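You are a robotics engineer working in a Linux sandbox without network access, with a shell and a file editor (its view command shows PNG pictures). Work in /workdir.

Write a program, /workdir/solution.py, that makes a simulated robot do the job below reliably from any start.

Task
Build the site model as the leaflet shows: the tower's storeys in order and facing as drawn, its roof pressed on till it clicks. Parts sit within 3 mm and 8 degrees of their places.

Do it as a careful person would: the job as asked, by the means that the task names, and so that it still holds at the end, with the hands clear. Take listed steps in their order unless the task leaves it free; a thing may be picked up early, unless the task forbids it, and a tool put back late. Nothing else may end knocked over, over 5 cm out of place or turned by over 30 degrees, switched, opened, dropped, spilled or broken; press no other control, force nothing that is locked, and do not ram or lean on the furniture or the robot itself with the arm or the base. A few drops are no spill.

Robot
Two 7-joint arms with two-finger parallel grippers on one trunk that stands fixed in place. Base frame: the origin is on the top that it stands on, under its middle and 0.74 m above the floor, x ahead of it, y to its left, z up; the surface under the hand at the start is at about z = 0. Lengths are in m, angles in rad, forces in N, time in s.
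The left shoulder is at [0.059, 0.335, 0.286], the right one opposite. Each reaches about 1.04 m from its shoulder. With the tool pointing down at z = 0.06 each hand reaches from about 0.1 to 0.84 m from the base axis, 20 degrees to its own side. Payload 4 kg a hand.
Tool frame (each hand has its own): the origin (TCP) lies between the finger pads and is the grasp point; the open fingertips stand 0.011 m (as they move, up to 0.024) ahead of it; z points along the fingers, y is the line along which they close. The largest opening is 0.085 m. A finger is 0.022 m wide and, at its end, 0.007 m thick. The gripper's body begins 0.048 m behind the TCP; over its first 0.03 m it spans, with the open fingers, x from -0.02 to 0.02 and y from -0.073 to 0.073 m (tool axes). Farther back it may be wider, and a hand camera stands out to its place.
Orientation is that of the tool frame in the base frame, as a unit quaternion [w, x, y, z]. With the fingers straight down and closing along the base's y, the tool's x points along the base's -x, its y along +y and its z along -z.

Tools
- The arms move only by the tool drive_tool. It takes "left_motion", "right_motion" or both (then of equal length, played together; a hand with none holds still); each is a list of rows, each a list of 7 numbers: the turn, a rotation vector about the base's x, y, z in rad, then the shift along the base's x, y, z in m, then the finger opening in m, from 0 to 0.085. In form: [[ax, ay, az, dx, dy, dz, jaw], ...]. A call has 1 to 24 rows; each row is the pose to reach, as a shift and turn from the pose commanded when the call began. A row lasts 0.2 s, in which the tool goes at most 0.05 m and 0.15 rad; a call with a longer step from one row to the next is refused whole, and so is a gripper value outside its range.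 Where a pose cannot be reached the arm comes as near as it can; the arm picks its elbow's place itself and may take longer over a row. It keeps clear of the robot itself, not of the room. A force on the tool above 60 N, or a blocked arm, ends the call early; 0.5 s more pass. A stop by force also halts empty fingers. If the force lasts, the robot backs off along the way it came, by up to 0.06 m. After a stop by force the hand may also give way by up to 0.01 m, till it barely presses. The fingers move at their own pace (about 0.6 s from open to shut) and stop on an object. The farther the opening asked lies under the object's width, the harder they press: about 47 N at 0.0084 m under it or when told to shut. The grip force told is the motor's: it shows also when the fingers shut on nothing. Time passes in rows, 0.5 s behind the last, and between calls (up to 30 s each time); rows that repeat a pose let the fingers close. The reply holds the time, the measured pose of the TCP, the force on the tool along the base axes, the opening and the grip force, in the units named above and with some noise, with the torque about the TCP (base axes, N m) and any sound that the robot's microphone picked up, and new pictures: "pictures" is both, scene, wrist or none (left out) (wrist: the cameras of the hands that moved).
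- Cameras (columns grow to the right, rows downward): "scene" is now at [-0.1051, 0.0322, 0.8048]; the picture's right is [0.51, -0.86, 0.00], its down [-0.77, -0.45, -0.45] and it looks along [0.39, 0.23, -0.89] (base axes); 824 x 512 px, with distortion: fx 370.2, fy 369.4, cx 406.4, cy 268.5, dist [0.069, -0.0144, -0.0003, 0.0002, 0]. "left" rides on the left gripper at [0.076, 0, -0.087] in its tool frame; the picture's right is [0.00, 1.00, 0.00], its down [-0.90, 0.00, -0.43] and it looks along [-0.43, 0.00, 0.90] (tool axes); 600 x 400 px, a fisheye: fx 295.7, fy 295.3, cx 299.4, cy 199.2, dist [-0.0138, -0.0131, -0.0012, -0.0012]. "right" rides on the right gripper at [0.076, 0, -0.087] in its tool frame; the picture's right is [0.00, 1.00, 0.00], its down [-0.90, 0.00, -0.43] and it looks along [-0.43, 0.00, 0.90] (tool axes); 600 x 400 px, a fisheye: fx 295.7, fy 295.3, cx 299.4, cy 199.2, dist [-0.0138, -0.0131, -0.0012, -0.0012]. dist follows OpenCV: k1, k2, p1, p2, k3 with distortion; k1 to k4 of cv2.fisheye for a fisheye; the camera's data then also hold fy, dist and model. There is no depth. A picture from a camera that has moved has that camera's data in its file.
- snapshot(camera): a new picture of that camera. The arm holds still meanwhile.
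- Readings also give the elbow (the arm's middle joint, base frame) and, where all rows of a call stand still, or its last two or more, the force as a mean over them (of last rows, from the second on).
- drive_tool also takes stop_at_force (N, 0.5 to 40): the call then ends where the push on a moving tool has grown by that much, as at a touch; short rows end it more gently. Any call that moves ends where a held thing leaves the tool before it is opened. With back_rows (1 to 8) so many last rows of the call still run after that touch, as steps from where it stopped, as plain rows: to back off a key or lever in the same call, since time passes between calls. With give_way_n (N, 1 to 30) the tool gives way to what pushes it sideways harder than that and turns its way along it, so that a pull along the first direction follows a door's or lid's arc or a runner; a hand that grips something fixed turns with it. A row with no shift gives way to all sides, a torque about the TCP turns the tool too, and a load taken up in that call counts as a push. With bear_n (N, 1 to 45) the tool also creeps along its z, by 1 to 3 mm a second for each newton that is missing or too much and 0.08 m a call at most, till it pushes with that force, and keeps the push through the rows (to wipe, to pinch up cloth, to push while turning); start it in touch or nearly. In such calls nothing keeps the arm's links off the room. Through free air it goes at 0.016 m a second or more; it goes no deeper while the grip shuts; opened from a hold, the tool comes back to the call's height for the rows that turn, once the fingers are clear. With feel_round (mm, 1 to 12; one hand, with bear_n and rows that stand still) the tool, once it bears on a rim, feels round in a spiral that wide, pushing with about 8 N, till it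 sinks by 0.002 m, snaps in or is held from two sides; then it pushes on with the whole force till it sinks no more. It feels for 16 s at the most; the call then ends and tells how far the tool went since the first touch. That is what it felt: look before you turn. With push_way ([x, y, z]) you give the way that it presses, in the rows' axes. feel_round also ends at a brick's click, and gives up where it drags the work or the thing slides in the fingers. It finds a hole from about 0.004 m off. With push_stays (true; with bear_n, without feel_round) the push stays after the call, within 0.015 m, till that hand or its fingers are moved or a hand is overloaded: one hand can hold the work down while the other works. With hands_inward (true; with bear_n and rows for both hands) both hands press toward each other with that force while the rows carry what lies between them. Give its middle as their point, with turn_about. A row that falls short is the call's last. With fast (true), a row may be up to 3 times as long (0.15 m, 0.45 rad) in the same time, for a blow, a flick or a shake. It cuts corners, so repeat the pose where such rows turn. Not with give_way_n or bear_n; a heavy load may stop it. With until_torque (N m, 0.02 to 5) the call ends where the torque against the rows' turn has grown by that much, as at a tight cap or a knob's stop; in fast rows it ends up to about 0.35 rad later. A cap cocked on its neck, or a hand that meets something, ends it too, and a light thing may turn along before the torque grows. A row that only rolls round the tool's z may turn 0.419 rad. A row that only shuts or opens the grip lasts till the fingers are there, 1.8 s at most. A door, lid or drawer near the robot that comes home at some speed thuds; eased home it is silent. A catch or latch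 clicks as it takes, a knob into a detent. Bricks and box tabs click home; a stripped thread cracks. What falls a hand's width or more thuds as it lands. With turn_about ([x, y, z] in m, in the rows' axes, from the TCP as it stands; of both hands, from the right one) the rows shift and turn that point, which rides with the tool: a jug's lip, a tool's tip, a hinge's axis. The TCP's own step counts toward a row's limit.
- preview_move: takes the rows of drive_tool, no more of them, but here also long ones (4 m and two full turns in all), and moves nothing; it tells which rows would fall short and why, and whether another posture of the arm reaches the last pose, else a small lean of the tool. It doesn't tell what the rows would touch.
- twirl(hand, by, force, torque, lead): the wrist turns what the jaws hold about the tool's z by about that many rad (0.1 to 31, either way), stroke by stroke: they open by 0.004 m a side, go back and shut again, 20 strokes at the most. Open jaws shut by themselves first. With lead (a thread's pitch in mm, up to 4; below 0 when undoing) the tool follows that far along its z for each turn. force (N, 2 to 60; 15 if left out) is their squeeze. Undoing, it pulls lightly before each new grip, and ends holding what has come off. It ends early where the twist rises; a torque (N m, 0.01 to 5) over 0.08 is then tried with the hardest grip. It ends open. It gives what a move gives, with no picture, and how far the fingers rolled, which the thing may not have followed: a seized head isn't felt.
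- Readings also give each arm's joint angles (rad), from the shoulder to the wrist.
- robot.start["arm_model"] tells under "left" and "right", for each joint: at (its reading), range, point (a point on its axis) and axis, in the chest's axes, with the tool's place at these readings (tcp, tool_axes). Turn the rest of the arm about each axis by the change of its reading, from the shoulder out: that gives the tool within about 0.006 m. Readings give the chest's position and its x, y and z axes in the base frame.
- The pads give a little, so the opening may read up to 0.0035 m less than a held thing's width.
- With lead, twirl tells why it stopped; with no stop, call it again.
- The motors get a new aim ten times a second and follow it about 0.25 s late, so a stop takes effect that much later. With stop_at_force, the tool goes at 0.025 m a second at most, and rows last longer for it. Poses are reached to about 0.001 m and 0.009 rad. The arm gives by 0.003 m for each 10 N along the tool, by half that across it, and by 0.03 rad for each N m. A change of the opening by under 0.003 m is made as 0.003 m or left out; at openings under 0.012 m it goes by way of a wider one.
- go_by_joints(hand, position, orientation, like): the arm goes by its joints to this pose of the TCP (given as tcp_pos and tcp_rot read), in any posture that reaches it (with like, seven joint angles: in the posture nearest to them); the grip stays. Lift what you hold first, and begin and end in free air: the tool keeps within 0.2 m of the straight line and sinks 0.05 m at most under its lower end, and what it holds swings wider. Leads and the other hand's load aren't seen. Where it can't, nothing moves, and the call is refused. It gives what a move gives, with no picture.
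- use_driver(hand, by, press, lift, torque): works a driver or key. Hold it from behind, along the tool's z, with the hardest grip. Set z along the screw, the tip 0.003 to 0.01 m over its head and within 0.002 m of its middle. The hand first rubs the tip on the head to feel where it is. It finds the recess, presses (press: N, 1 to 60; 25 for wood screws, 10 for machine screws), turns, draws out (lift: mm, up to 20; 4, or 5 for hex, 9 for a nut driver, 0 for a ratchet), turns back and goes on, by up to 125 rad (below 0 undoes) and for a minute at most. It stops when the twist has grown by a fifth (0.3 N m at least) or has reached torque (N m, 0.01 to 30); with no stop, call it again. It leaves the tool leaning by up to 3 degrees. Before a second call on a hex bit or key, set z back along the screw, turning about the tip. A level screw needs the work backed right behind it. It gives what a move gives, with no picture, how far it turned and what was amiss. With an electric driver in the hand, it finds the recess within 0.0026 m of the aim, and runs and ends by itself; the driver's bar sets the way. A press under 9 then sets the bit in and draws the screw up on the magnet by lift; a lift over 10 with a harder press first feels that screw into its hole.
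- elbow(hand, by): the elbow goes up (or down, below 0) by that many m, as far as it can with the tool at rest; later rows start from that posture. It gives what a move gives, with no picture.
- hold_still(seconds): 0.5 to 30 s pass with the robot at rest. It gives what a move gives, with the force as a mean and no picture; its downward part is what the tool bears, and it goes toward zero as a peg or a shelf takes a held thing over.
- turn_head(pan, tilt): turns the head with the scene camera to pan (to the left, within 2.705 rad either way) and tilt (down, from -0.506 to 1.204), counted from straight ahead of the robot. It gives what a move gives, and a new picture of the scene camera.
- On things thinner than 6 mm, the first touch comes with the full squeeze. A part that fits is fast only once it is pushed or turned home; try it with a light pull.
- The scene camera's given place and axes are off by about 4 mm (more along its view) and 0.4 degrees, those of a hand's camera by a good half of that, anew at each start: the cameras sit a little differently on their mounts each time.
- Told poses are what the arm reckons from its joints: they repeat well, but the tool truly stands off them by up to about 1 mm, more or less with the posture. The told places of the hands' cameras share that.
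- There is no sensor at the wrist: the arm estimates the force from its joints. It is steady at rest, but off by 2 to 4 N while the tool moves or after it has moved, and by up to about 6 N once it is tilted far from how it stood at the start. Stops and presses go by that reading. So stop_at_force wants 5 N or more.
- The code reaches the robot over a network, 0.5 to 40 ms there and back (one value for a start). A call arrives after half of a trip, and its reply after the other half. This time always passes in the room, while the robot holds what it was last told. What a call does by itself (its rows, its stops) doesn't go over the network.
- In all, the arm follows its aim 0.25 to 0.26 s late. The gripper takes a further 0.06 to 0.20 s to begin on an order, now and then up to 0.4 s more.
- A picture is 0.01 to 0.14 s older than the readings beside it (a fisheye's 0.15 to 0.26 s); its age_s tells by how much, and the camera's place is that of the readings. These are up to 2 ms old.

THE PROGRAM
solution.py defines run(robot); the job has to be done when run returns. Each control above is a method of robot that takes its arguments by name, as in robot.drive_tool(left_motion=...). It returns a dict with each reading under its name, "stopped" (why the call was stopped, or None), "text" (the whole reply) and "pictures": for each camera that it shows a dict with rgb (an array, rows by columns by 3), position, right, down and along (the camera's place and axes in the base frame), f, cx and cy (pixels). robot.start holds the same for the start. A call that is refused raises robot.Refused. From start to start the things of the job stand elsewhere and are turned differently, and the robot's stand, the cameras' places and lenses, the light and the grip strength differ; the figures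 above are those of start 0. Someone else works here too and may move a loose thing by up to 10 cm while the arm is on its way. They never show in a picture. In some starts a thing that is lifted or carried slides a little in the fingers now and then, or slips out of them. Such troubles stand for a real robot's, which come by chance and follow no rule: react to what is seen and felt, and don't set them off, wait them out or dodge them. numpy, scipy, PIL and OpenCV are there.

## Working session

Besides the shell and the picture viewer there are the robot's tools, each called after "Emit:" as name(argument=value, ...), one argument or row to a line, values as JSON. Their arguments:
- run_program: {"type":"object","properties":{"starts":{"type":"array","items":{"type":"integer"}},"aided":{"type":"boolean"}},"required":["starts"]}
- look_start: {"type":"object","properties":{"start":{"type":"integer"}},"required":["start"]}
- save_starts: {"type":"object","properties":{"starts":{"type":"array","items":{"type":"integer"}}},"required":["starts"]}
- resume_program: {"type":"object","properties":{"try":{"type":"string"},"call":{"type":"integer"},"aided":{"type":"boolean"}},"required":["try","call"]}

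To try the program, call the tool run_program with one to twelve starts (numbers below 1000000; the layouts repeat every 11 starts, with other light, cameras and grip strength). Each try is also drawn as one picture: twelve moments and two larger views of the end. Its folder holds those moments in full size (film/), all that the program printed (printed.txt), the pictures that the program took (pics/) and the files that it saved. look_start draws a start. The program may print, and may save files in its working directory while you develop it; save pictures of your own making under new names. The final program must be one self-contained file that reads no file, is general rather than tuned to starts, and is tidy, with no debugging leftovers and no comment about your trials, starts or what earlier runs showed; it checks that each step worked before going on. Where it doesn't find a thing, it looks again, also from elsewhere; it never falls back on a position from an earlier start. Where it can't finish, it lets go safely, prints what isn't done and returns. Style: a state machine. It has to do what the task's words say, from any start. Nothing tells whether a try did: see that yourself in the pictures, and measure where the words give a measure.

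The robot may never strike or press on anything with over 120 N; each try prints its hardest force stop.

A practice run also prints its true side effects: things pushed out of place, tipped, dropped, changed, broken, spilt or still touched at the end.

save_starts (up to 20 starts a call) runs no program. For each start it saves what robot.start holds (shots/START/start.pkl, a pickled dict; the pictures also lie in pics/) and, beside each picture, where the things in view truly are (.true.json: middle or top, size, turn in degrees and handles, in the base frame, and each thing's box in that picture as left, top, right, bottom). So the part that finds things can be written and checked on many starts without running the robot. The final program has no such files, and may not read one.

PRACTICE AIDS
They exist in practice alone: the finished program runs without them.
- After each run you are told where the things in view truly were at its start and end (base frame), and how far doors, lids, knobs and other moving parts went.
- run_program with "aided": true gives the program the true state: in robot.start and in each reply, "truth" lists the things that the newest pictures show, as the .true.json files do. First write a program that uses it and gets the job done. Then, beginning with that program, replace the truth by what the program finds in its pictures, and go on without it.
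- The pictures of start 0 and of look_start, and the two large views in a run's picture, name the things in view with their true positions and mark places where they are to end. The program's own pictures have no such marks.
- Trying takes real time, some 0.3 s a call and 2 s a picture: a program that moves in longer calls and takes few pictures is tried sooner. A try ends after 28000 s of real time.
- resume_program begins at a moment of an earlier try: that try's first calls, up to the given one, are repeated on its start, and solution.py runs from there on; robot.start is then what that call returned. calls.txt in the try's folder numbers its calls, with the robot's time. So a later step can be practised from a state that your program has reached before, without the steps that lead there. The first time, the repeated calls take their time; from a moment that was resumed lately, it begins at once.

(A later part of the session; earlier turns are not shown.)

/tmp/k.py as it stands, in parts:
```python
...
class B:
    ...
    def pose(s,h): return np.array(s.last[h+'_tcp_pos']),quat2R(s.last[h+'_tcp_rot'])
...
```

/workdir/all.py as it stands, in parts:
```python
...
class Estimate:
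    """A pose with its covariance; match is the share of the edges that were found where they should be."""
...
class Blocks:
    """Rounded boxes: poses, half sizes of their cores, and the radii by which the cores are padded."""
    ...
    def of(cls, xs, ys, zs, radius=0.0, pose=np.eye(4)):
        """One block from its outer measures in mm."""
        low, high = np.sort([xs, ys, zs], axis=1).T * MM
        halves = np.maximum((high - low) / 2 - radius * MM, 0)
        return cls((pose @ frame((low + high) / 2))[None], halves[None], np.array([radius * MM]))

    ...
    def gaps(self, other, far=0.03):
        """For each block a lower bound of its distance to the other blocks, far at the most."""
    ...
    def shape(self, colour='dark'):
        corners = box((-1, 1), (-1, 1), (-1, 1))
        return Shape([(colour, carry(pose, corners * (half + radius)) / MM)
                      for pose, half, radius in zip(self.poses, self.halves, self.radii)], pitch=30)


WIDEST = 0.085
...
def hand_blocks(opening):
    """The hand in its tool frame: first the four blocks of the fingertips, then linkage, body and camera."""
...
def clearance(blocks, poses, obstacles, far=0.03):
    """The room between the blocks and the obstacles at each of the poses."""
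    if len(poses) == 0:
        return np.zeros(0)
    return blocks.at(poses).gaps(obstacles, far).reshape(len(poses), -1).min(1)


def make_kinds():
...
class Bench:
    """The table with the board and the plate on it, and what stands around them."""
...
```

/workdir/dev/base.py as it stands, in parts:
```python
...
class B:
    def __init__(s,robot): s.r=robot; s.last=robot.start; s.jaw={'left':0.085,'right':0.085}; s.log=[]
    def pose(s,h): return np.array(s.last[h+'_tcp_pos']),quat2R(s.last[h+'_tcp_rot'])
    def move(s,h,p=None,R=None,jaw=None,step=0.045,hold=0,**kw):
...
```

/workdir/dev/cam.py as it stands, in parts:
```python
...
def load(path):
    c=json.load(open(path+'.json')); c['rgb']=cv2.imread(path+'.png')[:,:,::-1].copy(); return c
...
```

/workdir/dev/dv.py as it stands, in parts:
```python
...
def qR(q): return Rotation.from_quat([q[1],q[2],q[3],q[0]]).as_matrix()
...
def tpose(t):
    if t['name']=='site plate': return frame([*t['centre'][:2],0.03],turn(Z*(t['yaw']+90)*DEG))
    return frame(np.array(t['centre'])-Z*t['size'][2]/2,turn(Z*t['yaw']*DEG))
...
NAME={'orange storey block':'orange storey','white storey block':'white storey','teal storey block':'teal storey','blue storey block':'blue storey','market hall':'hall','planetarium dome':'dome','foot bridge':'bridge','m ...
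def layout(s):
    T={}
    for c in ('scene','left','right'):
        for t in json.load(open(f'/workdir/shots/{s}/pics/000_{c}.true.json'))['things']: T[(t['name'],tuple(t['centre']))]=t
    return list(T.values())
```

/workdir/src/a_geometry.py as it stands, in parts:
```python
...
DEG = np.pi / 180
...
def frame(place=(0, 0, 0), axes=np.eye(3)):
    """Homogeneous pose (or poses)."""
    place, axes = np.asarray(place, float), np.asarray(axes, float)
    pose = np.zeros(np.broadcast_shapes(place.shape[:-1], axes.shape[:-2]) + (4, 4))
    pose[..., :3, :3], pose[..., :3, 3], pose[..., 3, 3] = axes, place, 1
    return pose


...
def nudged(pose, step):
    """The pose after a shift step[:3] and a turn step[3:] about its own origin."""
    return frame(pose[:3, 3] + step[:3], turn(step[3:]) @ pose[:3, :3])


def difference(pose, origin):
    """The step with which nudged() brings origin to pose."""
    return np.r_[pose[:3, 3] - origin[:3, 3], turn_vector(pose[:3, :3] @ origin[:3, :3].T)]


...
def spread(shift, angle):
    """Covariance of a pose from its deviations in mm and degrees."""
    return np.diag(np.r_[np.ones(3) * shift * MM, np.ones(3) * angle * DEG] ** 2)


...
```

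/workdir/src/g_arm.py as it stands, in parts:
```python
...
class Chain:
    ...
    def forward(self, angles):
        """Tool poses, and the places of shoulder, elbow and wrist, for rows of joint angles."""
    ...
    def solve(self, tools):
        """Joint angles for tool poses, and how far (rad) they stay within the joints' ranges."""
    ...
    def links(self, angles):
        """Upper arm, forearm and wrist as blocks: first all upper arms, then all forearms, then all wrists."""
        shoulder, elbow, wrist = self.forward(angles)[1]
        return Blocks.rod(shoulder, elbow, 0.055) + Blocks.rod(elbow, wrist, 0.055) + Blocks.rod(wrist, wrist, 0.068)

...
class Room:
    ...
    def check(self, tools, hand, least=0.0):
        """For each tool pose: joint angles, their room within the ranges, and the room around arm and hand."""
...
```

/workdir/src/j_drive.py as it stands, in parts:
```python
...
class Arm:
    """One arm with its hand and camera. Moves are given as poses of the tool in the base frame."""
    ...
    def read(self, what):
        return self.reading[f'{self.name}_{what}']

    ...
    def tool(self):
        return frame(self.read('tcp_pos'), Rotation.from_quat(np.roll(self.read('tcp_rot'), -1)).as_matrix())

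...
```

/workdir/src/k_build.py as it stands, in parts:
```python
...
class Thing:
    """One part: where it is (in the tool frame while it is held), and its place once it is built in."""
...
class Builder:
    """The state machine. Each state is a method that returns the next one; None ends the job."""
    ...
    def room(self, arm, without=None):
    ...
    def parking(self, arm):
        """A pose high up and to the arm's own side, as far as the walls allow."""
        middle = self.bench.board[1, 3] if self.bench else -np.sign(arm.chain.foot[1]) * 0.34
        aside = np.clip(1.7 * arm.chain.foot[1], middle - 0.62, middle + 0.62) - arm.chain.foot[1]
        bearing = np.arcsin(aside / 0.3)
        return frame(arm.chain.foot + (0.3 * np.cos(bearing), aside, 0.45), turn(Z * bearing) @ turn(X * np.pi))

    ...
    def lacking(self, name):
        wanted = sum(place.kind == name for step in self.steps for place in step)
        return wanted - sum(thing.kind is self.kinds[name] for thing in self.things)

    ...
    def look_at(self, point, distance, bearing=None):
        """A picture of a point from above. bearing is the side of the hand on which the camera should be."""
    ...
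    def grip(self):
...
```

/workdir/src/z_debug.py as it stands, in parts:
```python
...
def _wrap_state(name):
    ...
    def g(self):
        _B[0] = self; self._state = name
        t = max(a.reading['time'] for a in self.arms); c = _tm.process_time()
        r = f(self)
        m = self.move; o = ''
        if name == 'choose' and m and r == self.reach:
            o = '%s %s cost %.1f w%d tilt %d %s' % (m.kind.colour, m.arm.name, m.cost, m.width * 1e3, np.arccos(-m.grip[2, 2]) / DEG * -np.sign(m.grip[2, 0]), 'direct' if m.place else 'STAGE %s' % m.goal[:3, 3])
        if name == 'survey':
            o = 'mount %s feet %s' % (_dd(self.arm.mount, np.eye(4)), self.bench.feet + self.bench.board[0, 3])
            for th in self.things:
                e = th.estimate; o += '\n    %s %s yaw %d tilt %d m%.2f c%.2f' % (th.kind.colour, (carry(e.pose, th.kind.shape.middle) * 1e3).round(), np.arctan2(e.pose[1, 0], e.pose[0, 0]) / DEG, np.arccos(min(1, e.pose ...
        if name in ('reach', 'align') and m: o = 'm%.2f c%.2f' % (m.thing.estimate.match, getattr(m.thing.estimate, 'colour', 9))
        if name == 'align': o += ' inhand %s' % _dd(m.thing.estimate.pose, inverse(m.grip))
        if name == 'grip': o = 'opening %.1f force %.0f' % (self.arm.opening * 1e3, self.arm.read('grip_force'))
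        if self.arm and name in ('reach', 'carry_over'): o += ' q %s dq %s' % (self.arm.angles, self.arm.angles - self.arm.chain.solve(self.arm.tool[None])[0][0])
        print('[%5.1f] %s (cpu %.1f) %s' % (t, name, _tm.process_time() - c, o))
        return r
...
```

```bash
cd /workdir; cat src/d_fit.py src/e_hand.py src/f_parts.py
```

```text
# ------------------------------------------------------------------ fitting shapes to pictures

class Outline:
    """The edges of a shape that a view should show: where they lie and which way is across them."""

    def __init__(self, view, shape, pose, others=()):
        axes = pose[:3, :3]
        eye = carry(inverse(pose), view.eye)
        ray = unit(shape.edge_at - eye)
        facing = -np.einsum('nkj,nj->nk', shape.edge_faces, ray)
        rim = (facing[:, 0] > 0) != (facing[:, 1] > 0)
        keep = rim | ((shape.edge_kind != Shape.SMOOTH) & (facing.min(1) > 0.2))
        keep[keep] = view.inside(view.project(carry(pose, shape.edge_at[keep])), 5)
        keep[keep] = ~shape.hides(eye, shape.edge_at[keep] + 0.4 * MM * shape.edge_out[keep])
        square = np.cross(shape.edge_way, ray)
        across = np.where((shape.edge_kind == Shape.SMOOTH)[:, None],
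                          shape.edge_out - ray * (shape.edge_out * ray).sum(1, keepdims=True),
                          square * np.sign((square * shape.edge_out).sum(1, keepdims=True) + 1e-12))
        across = unit(across) @ axes.T
        points = carry(pose, shape.edge_at)
        pixel = np.linalg.norm(points - view.eye, axis=1) / view.lens['f']
        for side in (-2, 2):
            keep[keep] = ~view.blocked((points + side * pixel[:, None] * across)[keep], others)
        self.local, self.points, self.across, self.pixel = (a[keep] for a in (shape.edge_at, points, across, pixel))
        self.colour, self.rim, self.mark = shape.edge_colour[keep], rim[keep], shape.edge_kind[keep] == Shape.MARK
        self.weight = np.minimum(1, (shape.edge_length * np.linalg.norm(square, axis=1) / pixel)[keep] / 5)
        self.weight[~self.rim & ~self.mark] *= 0.5
        self.slope = np.c_[self.across, np.cross(self.points - pose[:3, 3], self.across)] / self.pixel[:, None]

    def measure(self, view, leeway):
        """For each edge point: how many pixels outward its edge truly is, and how sure that is."""
        start = view.project(self.points)
        way = view.project(self.points + self.across * self.pixel[:, None]) - start
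        way[np.abs(way) > 5] = 0
        reach = np.ceil(2.2 * leeway.max()) + 3
        steps = np.arange(-reach, reach + 0.1, 0.5)
        track = start[:, None] + steps[:, None] * way[:, None]
        beside = way[:, None, ::-1] * (1, -1)
        line = sum(view.read(view.rgb, track + k * beside, cv2.INTER_CUBIC) for k in (-1.2, 0, 1.2)) / (3 * view.white)
        change = line[:, 6:-2] - line[:, 2:-6]
        rise = np.linalg.norm(change, axis=2)
        strength = np.maximum(rise / (0.25 + line[:, 4:-4].mean(2)) - 0.03, 0)
        trust = strength / (strength + 0.12) * self._likeness(view, track, change.sum(2))
        trust *= view.inside(track[:, 4:-4], 2)
        peak = (rise >= np.roll(rise, 1, 1)) & (rise > np.roll(rise, -1, 1))
        peak[:, [0, -1]] = False
        best = np.argmax(peak * trust * np.exp(-0.5 * (steps[4:-4] / leeway[:, None]) ** 2), axis=1)
        rows, best = np.arange(len(best)), np.clip(best, 1, rise.shape[1] - 2)
        before, top, after = rise[rows, best - 1], rise[rows, best], rise[rows, best + 1]
        offset = steps[4:-4][best] + np.clip(0.25 * (before - after) / np.minimum(before - 2 * top + after, -1e-9), -0.3, 0.3)
        brighter = np.tanh(4 * change[rows, best].mean(1) / (line[rows, best + 4].mean(1) + 0.1))
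        return offset, (peak * trust)[rows, best], brighter

    def _likeness(self, view, track, brightening):
        """How well the colours on the two sides of each spot suit the edge that is sought."""
        like = np.ones_like(brightening)
        for colour in set(self.colour):
            rows = self.colour == colour
            if colour in ('dark', 'hole'):
                like[rows] = np.where(brightening[rows] > 0, 1, 0.3 * (colour == 'hole'))
                continue
            paint = view.read(view.paint(colour), track[rows])
            inner, outer = paint[:, :-8], paint[:, 8:]
            if colour in ('white', 'grey'):
                like[rows] = 0.1 + 0.9 * inner
            else:
                border = (self.rim | self.mark)[rows, None]
                like[rows] = 0.08 + 0.92 * inner * np.where(border, 1 - 0.75 * outer, outer)
        return like


class Estimate:
    """A pose with its covariance; match is the share of the edges that were found where they should be."""

    def __init__(self, pose, cov, match=0.0, support=0.0):
        self.pose, self.cov, self.match, self.support = pose, cov, match, support

    def moved(self, change):
        """The same estimate, told in another frame."""
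        both = np.kron(np.eye(2), change[:3, :3])
        return Estimate(change @ self.pose, both @ self.cov @ both.T, self.match, self.support)

    def loosened(self, cov):
        return Estimate(self.pose, self.cov + cov, self.match, self.support)


def fit(views, shape, prior, others=()):
    """Refine a pose on the edges that the views show."""
    known = np.zeros((7, 7))
    known[:6, :6], known[6, 6] = np.linalg.inv(prior.cov), 1 / 0.3 ** 2
    pose, bleed = prior.pose, 0.0
    for narrowing in (1, 0.7, 0.45, 0.3, 0.15, 0):
        found = []
        for view in views:
            edges = Outline(view, shape, pose, others)
            if edges.weight.sum() > 2:
                doubt = np.sqrt(np.einsum('ni,ij,nj->n', edges.slope, prior.cov, edges.slope))
                leeway = np.maximum(np.minimum(doubt, 12) * narrowing, 1.2)
                offset, trust, brighter = edges.measure(view, leeway)
                found.append((offset, trust, leeway, edges.weight, np.c_[edges.slope, -brighter]))
        if not found:
            return Estimate(prior.pose, prior.cov)
        offset, trust, leeway, length, slope = map(np.concatenate, zip(*found))
        step, pull = np.r_[np.zeros(6), bleed], known @ np.r_[difference(prior.pose, pose), 0]
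        for scale in (1.0, 0.7, 0.5, 0.4):
            weight = length * trust / (1 + ((offset - slope @ step) / (scale * leeway)) ** 2) / (0.6 * leeway) ** 2
            total = known + slope.T @ (slope * weight[:, None])
            step = np.linalg.solve(total, slope.T @ (weight * offset) + pull)
        pose, bleed = nudged(pose, step[:6]), step[6]
    support = (length * ramp(trust, 0.1, 0.4) * ramp(np.abs(offset - slope @ step), 1.5, 0.7)).sum()
    return Estimate(pose, np.linalg.inv(total)[:6, :6], support / length.sum(), support)


def fill(views, shape, poses):
    """For each pose, how well the colours of the shape's visible faces agree with the views (1 is perfect)."""
    stride = slice(None, None, max(1, len(shape.skin_at) // 500))
    at, normals, colours = shape.skin_at[stride], shape.skin_normal[stride], shape.skin_colour[stride]
    agreed, best = np.zeros(len(poses)), np.zeros(len(poses))
    for view in views:
        facing = np.maximum(unit(carry(inverse(poses), view.eye) - shape.middle) @ normals.T, 0)
        for colour in set(colours):
            rows, columns = np.nonzero(facing * (colours == colour) > 0.1)
            pixels = view.project(carry(poses, at[colours == colour])[rows, np.cumsum(colours == colour)[columns] - 1])
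            agreed += np.bincount(rows, facing[rows, columns] * view.read(view.evidence(colour), pixels), len(poses))
            best += np.bincount(rows, facing[rows, columns] * view.read(view.free(), pixels), len(poses)) * {
                'white': 0.15, 'grey': 0.1, 'dark': 0.5, 'hole': 0.5, 'lime': 2}.get(colour, 1)
    return agreed, best


def calibrate(views, estimates):
    """How the hand's camera truly sits on its mount, and the plate's pose, from several fits of the plate."""
    seen = [inverse(view.pose) @ estimate.pose for view, estimate in zip(views, estimates)]
    weights = [np.linalg.cholesky(np.linalg.inv(estimate.cov + spread(0.4, 0.1))).T for estimate in estimates]
    first = estimates[0].pose

    def misfit(x):
        mount, plate = nudged(np.eye(4), x[:6]), nudged(first, x[6:])
        return np.concatenate([w @ difference(view.told @ mount @ pose, plate) for view, pose, w in zip(views, seen, weights)]
                              + [x[:3] / (3 * MM), x[3:6] / (0.35 * DEG), plate[:2, 2] / (0.1 * DEG),
                                 [(plate[2, 3] - (PLATE_SIZE[2] + BOARD_SIZE[2]) * MM) / (1.5 * MM)]])

    best = least_squares(misfit, np.zeros(12), x_scale=MM, loss='soft_l1', f_scale=2).x
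    return nudged(np.eye(4), best[:6]), nudged(first, best[6:])


# ------------------------------------------------------------------ room for the hand

class Blocks:
    """Rounded boxes: poses, half sizes of their cores, and the radii by which the cores are padded."""

    def __init__(self, poses, halves, radii):
        self.poses, self.halves, self.radii = poses, halves, radii

    @classmethod
    def of(cls, xs, ys, zs, radius=0.0, pose=np.eye(4)):
        """One block from its outer measures in mm."""
        low, high = np.sort([xs, ys, zs], axis=1).T * MM
        halves = np.maximum((high - low) / 2 - radius * MM, 0)
        return cls((pose @ frame((low + high) / 2))[None], halves[None], np.array([radius * MM]))

    @classmethod
    def rod(cls, start, end, radius):
        """Capsules between points, in m."""
        start, end = np.atleast_2d(start, end)
        way = unit(end - start + 1e-9)
        side = unit(np.cross(way, (0.36, 0.48, 0.8)))
        poses = frame((start + end) / 2, np.stack([side, np.cross(way, side), way], -1))
        return cls(poses, np.linalg.norm(end - start, axis=1)[:, None] / 2 * Z, np.ones(len(start)) * radius)

    def __add__(self, other):
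        return Blocks(np.concatenate([self.poses, other.poses]), np.concatenate([self.halves, other.halves]),
                      np.concatenate([self.radii, other.radii]))

    def __getitem__(self, rows):
        return Blocks(self.poses[rows], self.halves[rows], self.radii[rows])

    def at(self, pose, margin=0.0):
        """The blocks at one pose, or at each of many, padded by a margin."""
        poses = (pose[..., None, :, :] @ self.poses).reshape(-1, 4, 4)
        copies = len(poses) // len(self.poses)
        return Blocks(poses, np.tile(self.halves, (copies, 1)), np.tile(self.radii, copies) + margin)

    def gaps(self, other, far=0.03):
        """For each block a lower bound of its distance to the other blocks, far at the most."""
        gaps = np.full(len(self.poses), far)
        size = np.linalg.norm(self.halves, axis=1) + self.radii
        for pose, half, radius in zip(other.poses, other.halves, other.radii):
            middle = (self.poses[:, :3, 3] - pose[:3, 3]) @ pose[:3, :3]
            outward = middle - np.clip(middle, -half, half)
            near = np.flatnonzero(np.linalg.norm(outward, axis=1) - size - radius < gaps)
            if len(near) == 0:
                continue
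            own = np.swapaxes(self.poses[near, :3, :3], 1, 2) @ pose[:3, :3]
            middle, halves = middle[near], self.halves[near]
            reach = np.clip(-np.einsum('nij,nj->ni', own, middle), -halves, halves)
            nearest = middle + np.einsum('ni,nij->nj', reach, own)
            ways = unit(np.concatenate([
                own, np.broadcast_to(np.eye(3), own.shape), np.cross(own[:, :, None], np.eye(3)).reshape(-1, 9, 3) + 1e-9,
                outward[near, None] + 1e-9, (nearest - np.clip(nearest, -half, half))[:, None] + 1e-9], axis=1))
            apart = (np.abs(np.einsum('nkj,nj->nk', ways, middle)) - np.abs(ways) @ half
                     - np.einsum('nki,ni->nk', np.abs(ways @ np.swapaxes(own, 1, 2)), halves))
            gaps[near] = np.minimum(gaps[near], apart.max(1) - self.radii[near] - radius)
        return gaps

    def shape(self, colour='dark'):
        corners = box((-1, 1), (-1, 1), (-1, 1))
        return Shape([(colour, carry(pose, corners * (half + radius)) / MM)
                      for pose, half, radius in zip(self.poses, self.halves, self.radii)], pitch=30)


WIDEST = 0.085
CAMERA = np.array([0.076, 0, -0.087])


def fingertip(opening):
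    """How far the fingertips stand ahead of the TCP; they advance as the fingers close."""
    return np.sqrt(57.5 ** 2 - (opening / MM / 2 - 5.7) ** 2) * MM - 0.033


def hand_blocks(opening):
    """The hand in its tool frame: first the four blocks of the fingertips, then linkage, body and camera."""
    inner, tip = opening / MM / 2, fingertip(opening) / MM

    def link(start, end, width, thickness):
        way = np.subtract(end, start)
        pose = frame(np.r_[0, start] * MM, turn(-X * np.arctan2(*way)))
        return Blocks.of((-width / 2, width / 2), (-thickness / 2, thickness / 2), (-5, np.hypot(*way) + 5), 3, pose)

    swing = np.arctan2(37, 44) - np.arctan2(inner - 5.7, tip + 33) - 0.12
    crank = (30.6 + 31.7 * np.cos(swing), -83.5 + 31.7 * np.sin(swing))
    tips = Blocks.of((-11, 11), (inner, inner + 8), (tip - 38, tip)) + Blocks.of(
        (-11, 11), (inner + 4, inner + 14), (tip - 40, tip - 5), 2)
    links = (link((13, -77.5), (inner + 7.5, tip - 44.5), 39, 12) + link(crank, (inner + 25.5, tip - 51), 30, 14)
             + link((inner + 8, tip - 42), (inner + 25, tip - 50), 28, 14) + link((30.6, -83.5), crank, 30, 16))
    mirror = frame(axes=turn(Z * np.pi))
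    return (tips + tips.at(mirror) + links + links.at(mirror)
            + Blocks.of((-20, 20), (-19, 19), (-80, -50), 2) + Blocks.of((-32, 32), (-22, 22), (-100, -59), 2)
            + Blocks.of((-33, 33), (-40, 40), (-112, -70), 12)
            + Blocks.of((-40, 40), (-42, 42), (-170, -80), 38) + Blocks.of((-57, -25), (-17, 17), (-121, -83), 2)
            + Blocks.of((61, 100), (-15, 15), (-117, -78), 4) + Blocks.of((30, 75), (-12, 12), (-125, -100), 2)
            + Blocks.of((20, 83), (-47, 47), (-173, -129), 10) + Blocks.rod(-0.17 * Z, -0.31 * Z, 0.048))


def hand_shape(opening):
    """What of the hand its own camera sees."""
    return hand_blocks(opening)[:14].at(np.eye(4), MM * np.r_[0, 1, 0, np.ones(11)]).shape()


# ------------------------------------------------------------------ kinds of parts and the leaflet

class Kind:
    """What is known of one kind of part; measures in mm, origin in the middle of its underside.

    sides: for each way to pinch it (bearing of the line of closing in degrees, width, half length, low, high).
    turns: in how many turns about its upright it looks the same. rests: what may point up once it has toppled.
    """

    def __init__(self, colour, shape, blocks, sides, turns, rests, least_view=0):
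        self.colour, self.shape, self.blocks, self.sides = colour, shape, blocks, sides
        self.twins = frame(axes=turn(np.arange(turns)[:, None] * Z * 2 * np.pi / turns))
        self.rests = [Rotation.align_vectors([Z], [up])[0].as_matrix() for up in [Z, *rests]]
        self.least_view = least_view * DEG

    def lying(self, axes, x, y, floor):
        """The pose (or poses) in which the part, turned so, has its middle over x, y and rests on the floor."""
        middle = axes @ self.shape.middle
        lowest = (axes[..., 2, :] @ self.shape.corners.T).min(-1)
        return frame(np.stack(np.broadcast_arrays(x - middle[..., 0], y - middle[..., 1], floor - lowest), -1), axes)

    @cached_property
    def grips(self):
        """All sound ways to hold the part: tool poses in its frame, widths, and costs."""
        found = []
        for bearing, width, half, low, high in self.sides:
            face = box(np.linspace(-half, half, 2 * int(half / 2) + 1), (0,), np.linspace(low, high, 9)) * MM
            spots = box(np.linspace(-1, 1, 5) * max(0.7 * half, 7), (0,), np.linspace(low + 4, high + 2, 6)) * MM
            pitches = turn(np.arange(0, 360, 7.5)[:, None] * DEG * Y)
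            axes = np.concatenate([pitches, pitches @ turn(Z * np.pi)])
            tools = frame(spots[:, None] - axes[:, :, 2] * (fingertip(width * MM) - 10 * MM), axes).reshape(-1, 4, 4)
            on_pad = (carry(inverse(tools), face) - Z * fingertip(width * MM)) / MM
            touch = (np.abs(on_pad[..., 0]) < 9.5) & (on_pad[..., 2] < -1.5) & (on_pad[..., 2] > -34)
            if half:
                firmness = touch.mean(1) * 2 * half * (high - low) / 260
            else:
                firmness = touch.mean(1) * (high - low) / 9
            middle = touch @ face / np.maximum(touch.sum(1), 1)[:, None]
            cost = 3 * np.maximum(0, 1 - firmness) + np.abs(middle[:, 0]) / (25 * MM)
            tools = frame(axes=turn(Z * (bearing - 90) * DEG)) @ tools
            keep = firmness > 0.45
            keep[keep] = clearance(hand_blocks(width * MM)[4:], tools[keep], self.blocks) > 2 * MM
            found.append((tools[keep], np.full(keep.sum(), width * MM), cost[keep]))
        return [np.concatenate(column) for column in zip(*found)]


def clearance(blocks, poses, obstacles, far=0.03):
    """The room between the blocks and the obstacles at each of the poses."""
    if len(poses) == 0:
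        return np.zeros(0)
    return blocks.at(poses).gaps(obstacles, far).reshape(len(poses), -1).min(1)


def make_kinds():
    def storey(colour, width=42, hole=-11.05, terrace=True):
        return Kind(colour, storey_shape(colour, width, hole, terrace),
                    Blocks.of((-29, 29), (-width / 2, width / 2), (0, 22)),
                    [(90, width, 28, 1, 21), (0, 58, width / 2 - 1, 1, 21)], 1 if terrace else 2, [X, -X, Y, -Y, -Z])

    return {
        'hall': Kind('yellow', hall_shape(),
                     Blocks.of((-29, 29), (-18, 18), (0, 23)) + Blocks.of((-29, 29), (-14, 14), (9, 37), 8),
                     [(90, 36, 28, 1, 22), (0, 58, 14, 1, 26)], 2, [X, Y, (0, 14, -18)]),
        'dome': Kind('purple', dome_shape(),
                     Blocks.of((-25, 25), (-25, 25), (-9, 41), 25) + Blocks.of((-19, 19), (-19, 19), (0, 20)),
                     [(90, 50, 0, 1, 20)], 12, [X, (1, 0, -1), -Z]),
        'bridge': Kind('pink', bridge_shape(), Blocks.of((-35, 35), (-9, 9), (0, 16)),
                       [(90, 18, 24, 1, 15), (0, 70, 8, 0, 9)], 2, [Y, -Z]),
        'tree': Kind('green', tree_shape(), Blocks.of((-12, 12), (-12, 12), (-2, 48), 11),
                     [(90, 24, 0, 24.5, 33)], 24, [X, (1, 0, 0.37)], least_view=48),
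        'orange storey': storey('orange', 58, 0, False), 'white storey': storey('white'),
        'teal storey': storey('teal'), 'blue storey': storey('blue'),
        'roof': Kind('red', roof_shape(),
                     Blocks.of((-17, 17), (-15, 15), (0, 14)) + Blocks.of((-2, 2), (-2, 2), (14, 34)),
                     [(90, 30, 16, 1, 13), (0, 34, 14, 1, 13)], 2, [X, Y, (20, 0, -15.5), (0, 20, -13.5)])}


class Place:
    """Where a part belongs on the plate, and how far above that (entry, mm) it first meets its seat."""

    def __init__(self, kind, at, z, bearing, entry, hole=0.0):
        axes = turn(Z * bearing * DEG)
        self.kind, self.entry = kind, entry * MM
        self.pose = frame((np.r_[at, z] - axes @ X * hole) * MM, axes)


def leaflet_steps():
    """The leaflet's steps in order; the places within one step may be filled in any order."""
    tower = [('orange storey', 90, 0), ('white storey', -90, -11.05), ('teal storey', 90, -11.05),
             ('white storey', -90, -11.05), ('blue storey', 90, -11.05), ('roof', 90, 0)]
    return ([[Place('hall', HALL_SEAT, 0, 90, SEAT_TOP)], [Place('dome', DOME_RING, 0, 0, SEAT_TOP)],
             [Place('bridge', np.mean(ABUTMENTS, 0), SOCKET_TOP, 90, 6.5)],
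             [Place('tree', at, 0, 0, SOCKET_TOP) for at in SOCKETS]]
            + [[Place(kind, CORE, 22 * level, bearing, CORE_TOP - 22 * level, hole)]
               for level, (kind, bearing, hole) in enumerate(tower)])


def plate_blocks():
    """The plate with all that is fixed on it, in its own frame."""
    def stud(at, half_x, half_y, top):
        return Blocks.of((at[0] - half_x, at[0] + half_x), (at[1] - half_y, at[1] + half_y), (-5, top))

    blocks = (Blocks.of((-80, 80), (-120, 120), (-22, 0)) + stud(CORE, 7, 9, CORE_TOP)
              + stud(HALL_SEAT, 21.5, 32.5, SEAT_TOP) + stud(DOME_RING, 28, 28, SEAT_TOP))
    for at in SOCKETS:
        blocks += stud(at, 7, 7, SOCKET_TOP)
    for at in ABUTMENTS:
        blocks += stud(at, 9, 6, SOCKET_TOP) + stud(at, 2.5, 2.5, SOCKET_TOP + 6.5)
    return blocks
```

```bash
cd /workdir; cat src/i_find.py; cat dev/dv.py; ls runs runs/010_start0
```

```text
# ------------------------------------------------------------------ finding things

def spots(views, colour, xs, ys, z, size):
    """Places on a level at which the views show a patch of a colour, the clearest first."""
    cell = 0.004
    grid = np.stack(np.meshgrid(np.arange(*xs, cell), np.arange(*ys, cell), [z], indexing='ij'), -1)[:, :, 0]
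    shares = []
    for view in views:
        pixels = view.project(grid)
        share = cv2.GaussianBlur(view.read(view.paint(colour) * view.free(), pixels), (0, 0), 0.3 * size / cell)
        shares.append(share)
    shares = np.sort(shares, axis=0)[::-1][:3]
    share = shares.mean(0).astype(np.float32)
    reach = int(size / cell) | 1
    peaks = (share == cv2.dilate(share, np.ones((reach, reach)))) & (shares[0] > 0.2)
    return grid[peaks][np.argsort(-share[peaks])]


def best_fits(views, shape, poses, covs, others=(), count=3, apart=0.25):
    """Fit the shape from the few poses whose colours agree best with the views; the best fit comes first."""
    agreed, _ = fill(views, shape, poses)
    fits, open_ = [], agreed > 0.6 * agreed.max()
    while open_.any() and len(fits) < count:
        k = np.argmax(np.where(open_, agreed, -np.inf))
        estimate = fit(views, shape, Estimate(poses[k], covs[k]), others)
        fits.append(rated(views, shape, estimate))
        open_ &= ((np.linalg.norm(poses[:, :3, :3] - poses[k, :3, :3], axis=(1, 2)) > apart)
                  | (np.abs(poses[:, 2, 3] - poses[k, 2, 3]) > 4 * MM))
    return fits


def rated(views, shape, estimate):
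    agreed, possible = fill(views, shape, estimate.pose[None])
    estimate.agreed, estimate.colour = agreed[0], agreed[0] / max(possible[0], 1e-9)
    return estimate


def best_of(fits):
    """The fit that explains the most colour and has its edges in the right places."""
    most = max([estimate.agreed for estimate in fits] + [1e-9])
    return max(fits, key=lambda estimate: estimate.match + 0.6 * estimate.agreed / most, default=None)


def find_plate(views, shape, others=()):
    """The plate, wherever the views show it, or None."""
    top = (PLATE_SIZE[2] + BOARD_SIZE[2]) * MM
    fits = []
    for spot in spots(views, 'river', (-0.1, 0.8), (-0.8, 0.8), top, 0.1)[:5]:
        bearings = turn(np.arange(0, 360, 10)[:, None] * DEG * Z)
        offsets = box(np.arange(-60, 61, 10), (-6, 4, 14), (0,)) * MM
        poses = frame(spot + offsets @ np.swapaxes(bearings, 1, 2), bearings[:, None]).reshape(-1, 4, 4)
        covs = np.broadcast_to(spread((8, 8, 4), (0.7, 0.7, 4)), (len(poses), 6, 6))
        fits += best_fits(views, shape, poses, covs, others, count=1)
    best = best_of(fits)
    return best if best and best.match > 0.3 and best.colour > 0.3 and best.support > 30 else None


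class Bench:
    """The table with the board and the plate on it, and what stands around them."""

    LEAN = 28 * DEG
    STRIPS = np.arange(-0.5, 0.51, 0.1)

    def __init__(self, plate):
        self.plate = plate
        self.board = plate.pose @ frame(np.array([37, 0, -PLATE_SIZE[2]]) * MM)
        self.feet = np.full(len(self.STRIPS), BOARD_SIZE[0] / 2 * MM + 0.025)

    @property
    def table(self):
        return self.board[2, 3] - BOARD_SIZE[2] * MM

    def _leaflet_frames(self, feet, strip):
        return self.board @ frame(np.c_[feet, np.full(len(feet), strip), np.full(len(feet), -BOARD_SIZE[2] * MM)],
                                  turn(Y * self.LEAN))

    def measure_leaflets(self, views):
        """Find, strip by strip, at which distance the print on the leaning leaflets agrees between the views."""
        feet = BOARD_SIZE[0] / 2 * MM + np.arange(0.01, 0.16, 0.002)
        sheet = box((0,), np.linspace(-0.05, 0.05, 26), np.linspace(0.01, 0.17, 36))
        prints = [cv2.GaussianBlur(view.rgb.min(2), (0, 0), 1.5) - cv2.GaussianBlur(view.rgb.min(2), (0, 0), 8)
                  for view in views]
        found = np.full(len(self.STRIPS), np.inf)
        for k, strip in enumerate(self.STRIPS):
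            points = carry(self._leaflet_frames(feet, strip), sheet)
            pixels = [view.project(points) for view in views]
            seen = [view.read(view.free(), at) for view, at in zip(views, pixels)]
            ink = [view.read(image, at) for view, image, at in zip(views, prints, pixels)]
            agreement, weight = np.zeros(len(feet)), 0.0
            for a, b in combinations(range(len(views)), 2):
                both = seen[a] * seen[b]
                if both.mean() > 0.3:
                    agreement += both.mean() * (both * ink[a] * ink[b]).sum(1) / np.sqrt(
                        (both * ink[a] ** 2).sum(1) * (both * ink[b] ** 2).sum(1) + 1e-6)
                    weight += both.mean()
            if weight and agreement.max() / weight > 0.4:
                found[k] = feet[np.argmax(agreement)]
        if np.isfinite(found).any():
            self.feet = np.where(np.isfinite(found), found, found.min())

    def open_ground(self, point):
        """Whether a part could lie there: not in a leaflet's picture, nor beyond the trays."""
        x, y, _ = carry(inverse(self.board), point)
        return abs(y) < 0.56 and x < self.feet[np.argmin(np.abs(self.STRIPS - y))]

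    def supports(self, point):
        """What a part near a point may rest on: (its lean, the height of its lowest point, whether that is sure)."""
        level = np.eye(3)
        on_plate = (np.abs(carry(inverse(self.plate.pose), point)[:2]) - np.array(PLATE_SIZE[:2]) / 2 * MM).max()
        local = carry(inverse(self.board), point)[:2]
        beyond = np.abs(local) - np.array(BOARD_SIZE[:2]) / 2 * MM
        options = [(level, self.plate.pose[2, 3] + 3 * MM, False)] if on_plate < 0.012 else []
        if on_plate > -0.02 and beyond.max() < 0.015:
            options.append((level, self.board[2, 3], True))
        if on_plate > -0.02 and beyond.max() > -0.015:
            options.append((level, self.table, True))
        for k in np.flatnonzero((beyond > -0.015) & (beyond.max() < 0.045) & (on_plate > -0.02)):
            edge = np.cross(Z, self.board[:3, k] * np.sign(local[k]))
            options += [(turn(edge * lean * DEG), self.table, False) for lean in (11, 22)]
        return options

    def small_blocks(self):
        blocks = (Blocks.of((-900, 900), (-1200, 1200), (-100, -BOARD_SIZE[2]))
                  + Blocks.of((-125, 125), (-330, 330), (-BOARD_SIZE[2], 0)))
        for y in (-165, -220, -275):
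            blocks += Blocks.of((-105, -90), (y - 8, y + 8), (0, 9.5))
        return blocks.at(self.board) + plate_blocks().at(self.plate.pose)

    def large_blocks(self):
        """The head's mast, the trays, the side walls and the leaflets."""
        blocks = (Blocks.rod(-0.1 * Z, 0.035 * Z, 0.06) + Blocks.of((-115, 78), (-36, 36), (82, 118), 10)
                  + Blocks.rod(0.1 * Z, np.array([-0.13, 0, 0.85]), 0.032))
        for side in (-1, 1):
            blocks += Blocks.of((-10, 400), (side * 490, side * 760), (-20, 62), 0, self.board)
            blocks += Blocks.of((-600, 600), (side * 765, side * 900), (-20, 1500), 0, self.board)
        for strip, foot in zip(self.STRIPS, self.feet):
            blocks += Blocks.of((-7, 60), (-55, 55), (-30, 312), 0, self._leaflet_frames([foot], strip)[0])
        return blocks


def find_part(views, kind, spot, bench, others, guesses=()):
    """The part of a kind that the views show near a spot, or None. Guesses are estimates to try as well."""
    fits = [rated(views, kind.shape, fit(views, kind.shape, guess, others)) for guess in guesses]
    offsets = box(np.arange(-15, 16, 5), np.arange(-15, 16, 5), (0,)) * MM
    for rests in (kind.rests[:1], kind.rests[1:]):
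        poses, covs = [], []
        for rest, (lean, floor, sure) in product(rests, bench.supports(spot)):
            upright = rest[2, 2] > 0.99
            if upright and kind.least_view and lean[2, 2] < 1:
                continue
            bearings = np.arange(0, 360 / len(kind.twins) if upright else 360, 10 if upright else 15)
            axes = lean @ turn(bearings[:, None] * DEG * Z) @ rest
            poses.append(kind.lying(axes[:, None], *(spot + offsets).T[:2], floor).reshape(-1, 4, 4))
            cov = spread((4, 4, 1), (1, 1, 7)) if sure and upright else spread((4, 4, 3), (7, 7, 8))
            covs.append(np.broadcast_to(cov, (len(poses[-1]), 6, 6)))
        fits += best_fits(views, kind.shape, np.concatenate(poses), np.concatenate(covs), others, count=5)
        best = best_of(fits)
        if best and best.match > 0.66 and best.colour > 0.55:
            break
    return best if best and best.match > 0.42 and best.colour > 0.3 and best.support > 8 else None
import sys,glob,pickle,json,time
def build(pat='[a-y]_*.py'):
    return ''.join(open(f).read() for f in sorted(glob.glob('/workdir/src/'+pat)))
exec(compile(build(),'/workdir/all.py','exec'))
open('/workdir/all.py','w').write(build())
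np.set_printoptions(precision=2,suppress=True,linewidth=170)
def wr(n,im): cv2.imwrite('/workdir/v/'+n+'.png',np.ascontiguousarray(np.clip(im,0,255).astype(np.uint8)[:,:,::-1]))
def tile(ims,n):
    H=max(i.shape[0] for i in ims);W=max(i.shape[1] for i in ims)
    ims=[np.pad(i,((0,H-i.shape[0]),(0,W-i.shape[1]),(0,0))) for i in ims]; ims+=[ims[0]*0]*(-len(ims)%n)
    return np.vstack([np.hstack(ims[k:k+n]) for k in range(0,len(ims),n)])
def qR(q): return Rotation.from_quat([q[1],q[2],q[3],q[0]]).as_matrix()
def overlay(v,P,size=400,col=None,pad=12,gain=None,extra=None,text=''):
    u=v.project(P); ok=v.inside(u,0)
    if not ok.any(): return np.zeros((size,size,3),np.uint8)
    lo=u[ok].min(0)-pad; hi=u[ok].max(0)+pad; c=(lo+hi)/2; z=size/(hi-lo).max()
    M=np.array([[z,0,size/2-z*c[0]],[0,z,size/2-z*c[1]]])
    im=cv2.warpAffine(v.rgb,M,(size,size),flags=cv2.INTER_CUBIC)
    g=gain or min(2.2,0.95/max(0.2,np.percentile(im,98)))
    im=np.clip(im*255*g,0,255).astype(np.uint8)
    for k,p in enumerate(u@M[:,:2].T+M[:,2]):
        if ok[k]: cv2.circle(im,(int(p[0]*16),int(p[1]*16)),14,(255,0,255) if col is None else tuple(int(x) for x in col[k]),-1,cv2.LINE_AA,4)
    cv2.putText(im,text,(3,13),0,0.45,(255,255,0),1)
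    return im
KEY={'orange storey block':'orange','white storey block':'white','teal storey block':'teal','blue storey block':'blue','market hall':'hall','planetarium dome':'dome','foot bridge':'bridge','model tree':'tree','tower roof':'roof'}
def shapes():
    return dict(orange=storey_shape('orange',58,0,False),white=storey_shape('white',42,-11.05,True),teal=storey_shape('teal',42,-11.05,True),blue=storey_shape('blue',42,-11.05,True),hall=hall_shape(),dome=dome_shape(),bridge=bridge_shape(),tree=tree_shape(),roof=roof_shape(),plate=plate_shape())
def tpose(t):
    if t['name']=='site plate': return frame([*t['centre'][:2],0.03],turn(Z*(t['yaw']+90)*DEG))
    return frame(np.array(t['centre'])-Z*t['size'][2]/2,turn(Z*t['yaw']*DEG))
def showfit(v,shape,r,size=400,text='',others=()):
    e=Outline(v,shape,r.pose,others)
    if len(e.points)<3: return np.zeros((size,size,3),np.uint8)
    miss,trust,_=e.measure(v,np.full(len(e.points),1.2))
    col=np.where((trust<0.15)[:,None],[120,120,120],np.where((np.abs(miss)<0.7)[:,None],[0,255,0],np.where((miss>0)[:,None],[255,0,255],[0,200,255])))
    return overlay(v,e.points,size,col,text=text+' m%.2f s%d'%(r.match,r.support))
def sd(r): return np.sqrt(np.diag(r.cov))*np.r_[1e3,1e3,1e3,57.3,57.3,57.3]
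def dd(a,b): return difference(a,b)*np.r_[1e3,1e3,1e3,57.3,57.3,57.3]
CAMF=frame(CAMERA,np.array([[0,1,0],[-0.9028,0,-0.43],[-0.43,0,0.9028]]).T) if 'CAMERA' in dir() else None
def wire(v,B,im,col=(255,255,0)):
    c=box((-1,1),(-1,1),(-1,1))
    for p,h,r in zip(B.poses,B.halves,B.radii):
        P=carry(p,c*(h+r*0.8))
        for i in range(8):
            for j in range(i):
                if bin(i^j).count('1')==1:
                    u=v.project(np.linspace(P[i],P[j],8)); u=u[u[:,0]>-999]
                    if len(u)>1: cv2.polylines(im,[(u*16).astype(np.int32)],False,col,1,cv2.LINE_AA,4)
    return im

NAME={'orange storey block':'orange storey','white storey block':'white storey','teal storey block':'teal storey','blue storey block':'blue storey','market hall':'hall','planetarium dome':'dome','foot bridge':'bridge','model tree':'tree','tower roof':'roof'}
def layout(s):
    T={}
    for c in ('scene','left','right'):
        for t in json.load(open(f'/workdir/shots/{s}/pics/000_{c}.true.json'))['things']: T[(t['name'],tuple(t['centre']))]=t
    return list(T.values())
runs:
002_start1
003_start3
004_start4
005_start11
007_start64
008_start64
009_start3
010_start0

runs/010_start0:
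calls.txt
film
film.png
log.pkl
pics
printed.txt
solution.py
```

View /workdir/runs/010_start0/film.png

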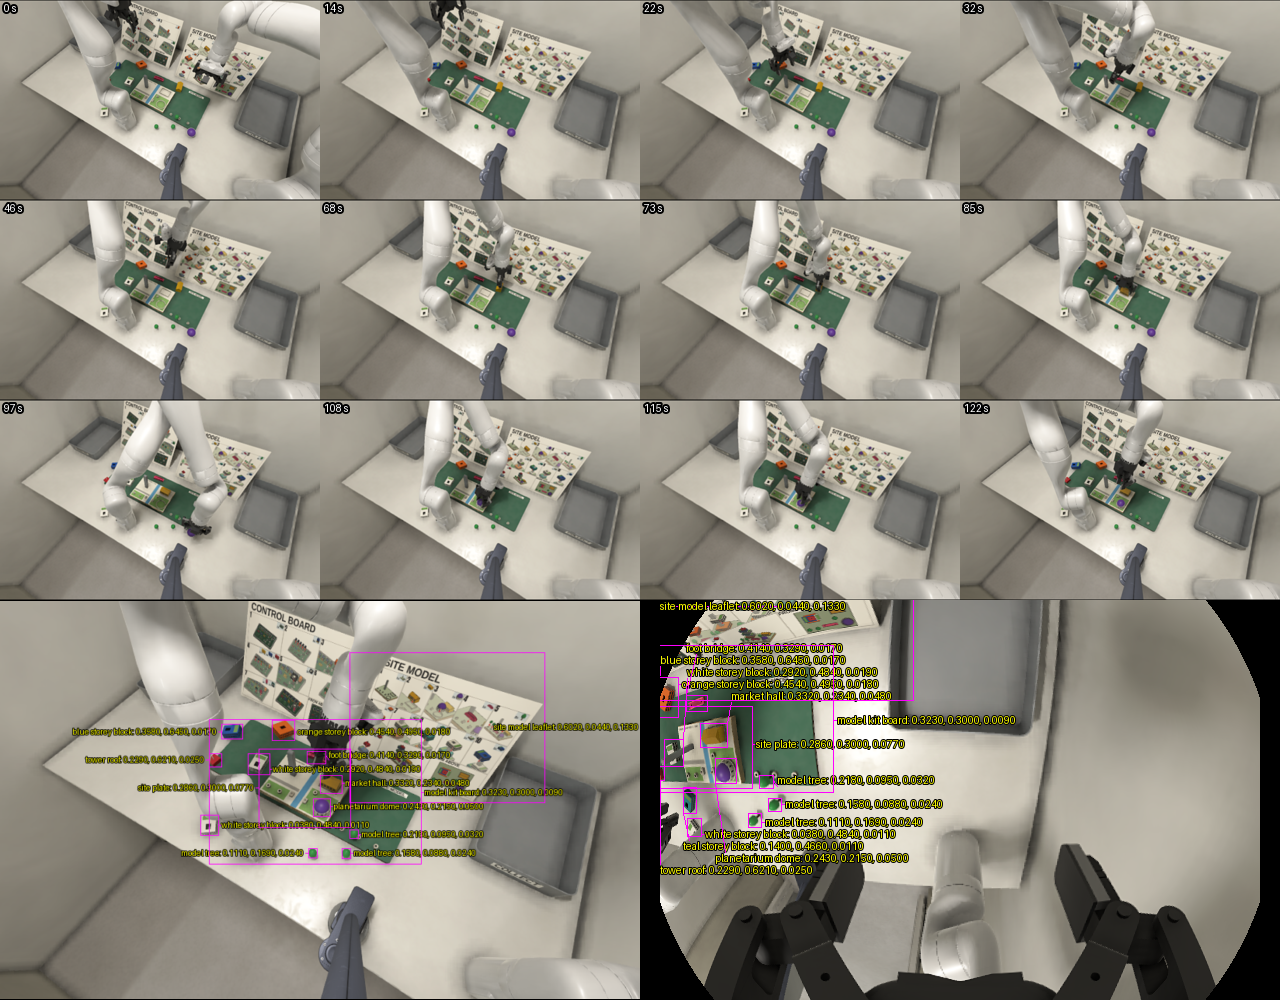

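```bash
cd /workdir; cat > dev/off.py <<'EOF'
# offline planner harness: perception replaced by the truth, robot by kinematics
exec(open('/workdir/dev/dv.py').read())
class Fake:
    class Refused(Exception): pass
    def __init__(s,start):
        s.start=start; s.r={k:v for k,v in start.items() if k!='pictures'}; s.r['stopped']=None; s.r['text']=''; s.calls=0; s.B=None
    def drive_tool(s,**k):
        s.calls+=1; s.r=dict(s.r)
        for a in s.B.arms:
            rows=k.get(a.name+'_motion')
            if not rows: continue
            rows=np.array(rows); assert 1<=len(rows)<=24,len(rows)
            here=frame(s.r[a.name+'_tcp_pos'],qR(s.r[a.name+'_tcp_rot'])); last=here
            for r in rows:
                p=nudged(here,np.r_[r[3:6],r[:3]]); d=difference(p,last); last=p
                assert np.linalg.norm(d[:3])<=0.05 and np.linalg.norm(d[3:])<=0.15,d
            s.r[a.name+'_tcp_pos']=list(last[:3,3]); s.r[a.name+'_tcp_rot']=list(np.roll(Rotation.from_matrix(last[:3,:3]).as_quat(),1))
            s.r[a.name+'_joint angles']=list(a.chain.solve(last[None])[0][0])
            w=rows[-1,6]; m=s.B.move
            hold=m is not None and m.arm is a and w<m.width-3e-3
            s.r[a.name+'_opening']=m.width if hold else w; s.r[a.name+'_grip_force']=27 if hold else 0
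            s.r['time']+=0.2*len(rows)+0.5
        return s.r
    def go_by_joints(s,**k): return s.r
class OB(Builder):
    def find_bench(self):
        T=self.T; p=[t for t in T if t['name']=='site plate'][0]
        self.bench=Bench(Estimate(tpose(p),spread(.5,.1)))
        self.bench.feet[:]=self.foot-self.bench.board[0,3]
        return self.survey
    def hunt(self,name,views):
        if self.lacking(name)<=0: return
        for t in self.T:
            if NAME.get(t['name'])==name:
                k=self.kinds[name]; p=tpose(t); p[2,3]=t['centre'][2]-k.shape.high[2]/2 if False else p[2,3]
                e=Estimate(p,spread(1,1),1,100); e.colour=1
                self.things.append(Thing(k,e))
    def calibrate_camera(self):
        plate=self.bench.plate
        outward = np.arctan2(*(plate.pose[1::-1, 3] - self.arm.chain.foot[1::-1]))
        side = np.sign(np.sin(np.arctan2(*self.arm.tool[1::-1, 0]) - outward)) or 1
        n=0
        for bearing, distance in ((1.7, 0.3), (0, 0.27), (-1.7, 0.3)):
            n+=len(self.look_at(plate.pose[:3, 3], distance, outward + side * bearing))
        if n<3: print('   calibration views',n)
        self.arm.calibrated=True
        return []
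    def check_plate(self,view): return self.bench.plate
    def sight(self,thing,view): return True
    def sight_held(self,view): pass
    def insert(self):
        self.arm.go(self.seat); return self.release
    def verify(self): return self.choose
Arm.look=lambda self: None
def fit(views,shape,prior,others=()): return prior
Bench.measure_leaflets=lambda self,views: None
def make(s):
    st=pickle.load(open(f'/workdir/shots/{s}/start.pkl','rb'))
    R=Fake(st); B=OB.__new__(OB); R.B=B; Builder.__init__(B,R); B.kinds=KINDS
    T={}
    for s2 in range(s%11,32,11):
        for t in layout(s2):
            if s2==s or not any(u['name']==t['name'] and np.linalg.norm(np.subtract(u['centre'],t['centre']))<0.02 for u in T.values()): T[(t['name'],tuple(t['centre']))]=t
    T2=[]
    for t in T.values():
        if not any(u['name']==t['name'] and np.linalg.norm(np.subtract(u['centre'],t['centre']))<0.02 for u in T2): T2.append(t)
    B.T=T2
    lf=[t for t in T2 if 'leaflet' in t['name']]
    B.foot=lf[0]['centre'][0]-0.0965 if lf else 0.49
    return B
KINDS=make_kinds()
def go(s,verbose=True):
    B=make(s); state=B.find_bench; t0=time.time(); n=0
    while state:
        n+=1
        if n>300: print('LOOP'); break
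        name=state.__name__; c=time.time()
        try: state=state()
        except Trouble as e:
            print('  !!',name,e); return B
        m=B.move
        if name=='survey': print('  things',len(B.things))
        if name=='choose' and state==B.reach and verbose:
            print('  %-7s %-5s cost %4.1f w%d tilt %3d %s cpu %.1f'%(m.kind.colour,m.arm.name,m.cost,m.width*1e3,np.arccos(-m.grip[2,2])/DEG*-np.sign(m.grip[2,0]),'' if m.place else 'STAGE %s'%m.goal[:3,3],time.time()-c))
    print('  done calls',B.robot.calls,'time %.0f'%B.robot.r['time'],'cpu %.0f'%(time.time()-t0))
    return B
if __name__=='__main__':
    for s in map(int,sys.argv[1:]):
        print('layout',s); B=go(s)
EOF
cat > /tmp/t.py <<'EOF'
import sys; sys.argv=['x']
exec(open('/workdir/dev/off.py').read())
B=go(0)
a=B.arms[0]; g=B.parking(a)
print(a.chain.solve(np.array([a.tool,g])))
print(B.room(a).check(np.array([a.tool,g]),hand_blocks(WIDEST)))
print(B.robot.start['arm_model']['left']['range'])
EOF
python3 /tmp/t.py
```

```text
  things 12
  yellow  left  cost  1.7 w58 tilt   7  cpu 0.4
  purple  left  cost  2.3 w50 tilt  15  cpu 0.5
  pink    right cost  5.3 w18 tilt -22  cpu 0.3
  !! reach no clear way
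(array([[ 0.55,  0.35,  0.  ,  2.29, -0.01,  0.77, -0.02],
       [-0.88, -0.02, -0.  ,  1.42, -0.  ,  1.74,  0.  ]]), array([0.17, 0.21]))
(array([[ 0.55,  0.35,  0.  ,  2.29, -0.01,  0.77, -0.02],
       [-0.88, -0.02, -0.  ,  1.42, -0.  ,  1.74,  0.  ]]), array([0.17, 0.21]), array([0.01, 0.01]))
[[-3.05433, 3.05433], [-2.19911, 2.19911], [-3.05433, 3.05433], [0.03491, 2.53073], [-3.05433, 3.05433], [-2.04204, 2.04204], [-3.05433, 3.05433]]
```

```bash
cd /workdir; cat > /tmp/t.py <<'EOF'
import sys; sys.argv=['x']
exec(open('/workdir/dev/off.py').read())
B=go(0)
a=B.arms[0]; g=B.parking(a); R=B.room(a); hand=hand_blocks(a.opening)
ends=np.array([a.tool,g]); ang=a.chain.solve(ends)[0]
sw=a.chain.forward(np.linspace(*ang,20))[0]
print(sw[:,:3,3]); print(clearance(hand,sw,R.all)*1e3); print(a.chain.solve(sw)[1])
print(a.chain.links(a.chain.solve(sw)[0]).gaps(R.large).reshape(3,-1))
floor = Blocks.of((-2000, 2000), (-2000, 2000), (-2000, -1000))
print(sw[:, 2, 3] + 1 - clearance(hand, sw, floor, far=3))
EOF
python3 /tmp/t.py
```

```text
  things 12
  yellow  left  cost  1.7 w58 tilt   7  cpu 0.4
  purple  left  cost  2.3 w50 tilt  15  cpu 0.5
  pink    right cost  5.3 w18 tilt -22  cpu 0.3
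  !! reach no clear way
[[0.24 0.22 0.11]
 [0.26 0.22 0.12]
 [0.28 0.23 0.13]
 [0.3  0.25 0.15]
 [0.32 0.26 0.16]
 [0.33 0.28 0.18]
 [0.34 0.3  0.19]
 [0.35 0.32 0.21]
 [0.36 0.34 0.23]
 [0.37 0.37 0.25]
 [0.37 0.39 0.27]
 [0.37 0.42 0.29]
 [0.36 0.44 0.31]
 [0.35 0.46 0.33]
 [0.34 0.48 0.35]
 [0.33 0.5  0.37]
 [0.31 0.52 0.39]
 [0.29 0.54 0.41]
 [0.27 0.55 0.43]
 [0.25 0.56 0.45]]
[24.21 30.   30.   30.   30.   30.   30.   30.   30.   30.   30.   30.   30.   30.   30.   30.   30.   30.   30.   30.  ]
[0.17 0.22 0.26 0.31 0.35 0.4  0.44 0.49 0.54 0.58 0.63 0.62 0.57 0.52 0.47 0.41 0.36 0.31 0.26 0.21]
[[0.03 0.03 0.03 0.03 0.03 0.03 0.03 0.03 0.03 0.03 0.03 0.03 0.03 0.03 0.03 0.03 0.03 0.03 0.03 0.03]
 [0.03 0.03 0.03 0.03 0.03 0.03 0.03 0.03 0.03 0.03 0.03 0.03 0.03 0.03 0.03 0.03 0.03 0.03 0.03 0.03]
 [0.03 0.03 0.03 0.03 0.03 0.03 0.03 0.03 0.03 0.03 0.03 0.03 0.03 0.03 0.03 0.03 0.03 0.03 0.03 0.03]]
[0.11 0.12 0.13 0.15 0.16 0.18 0.19 0.21 0.23 0.25 0.27 0.29 0.31 0.33 0.35 0.37 0.39 0.41 0.43 0.45]
```

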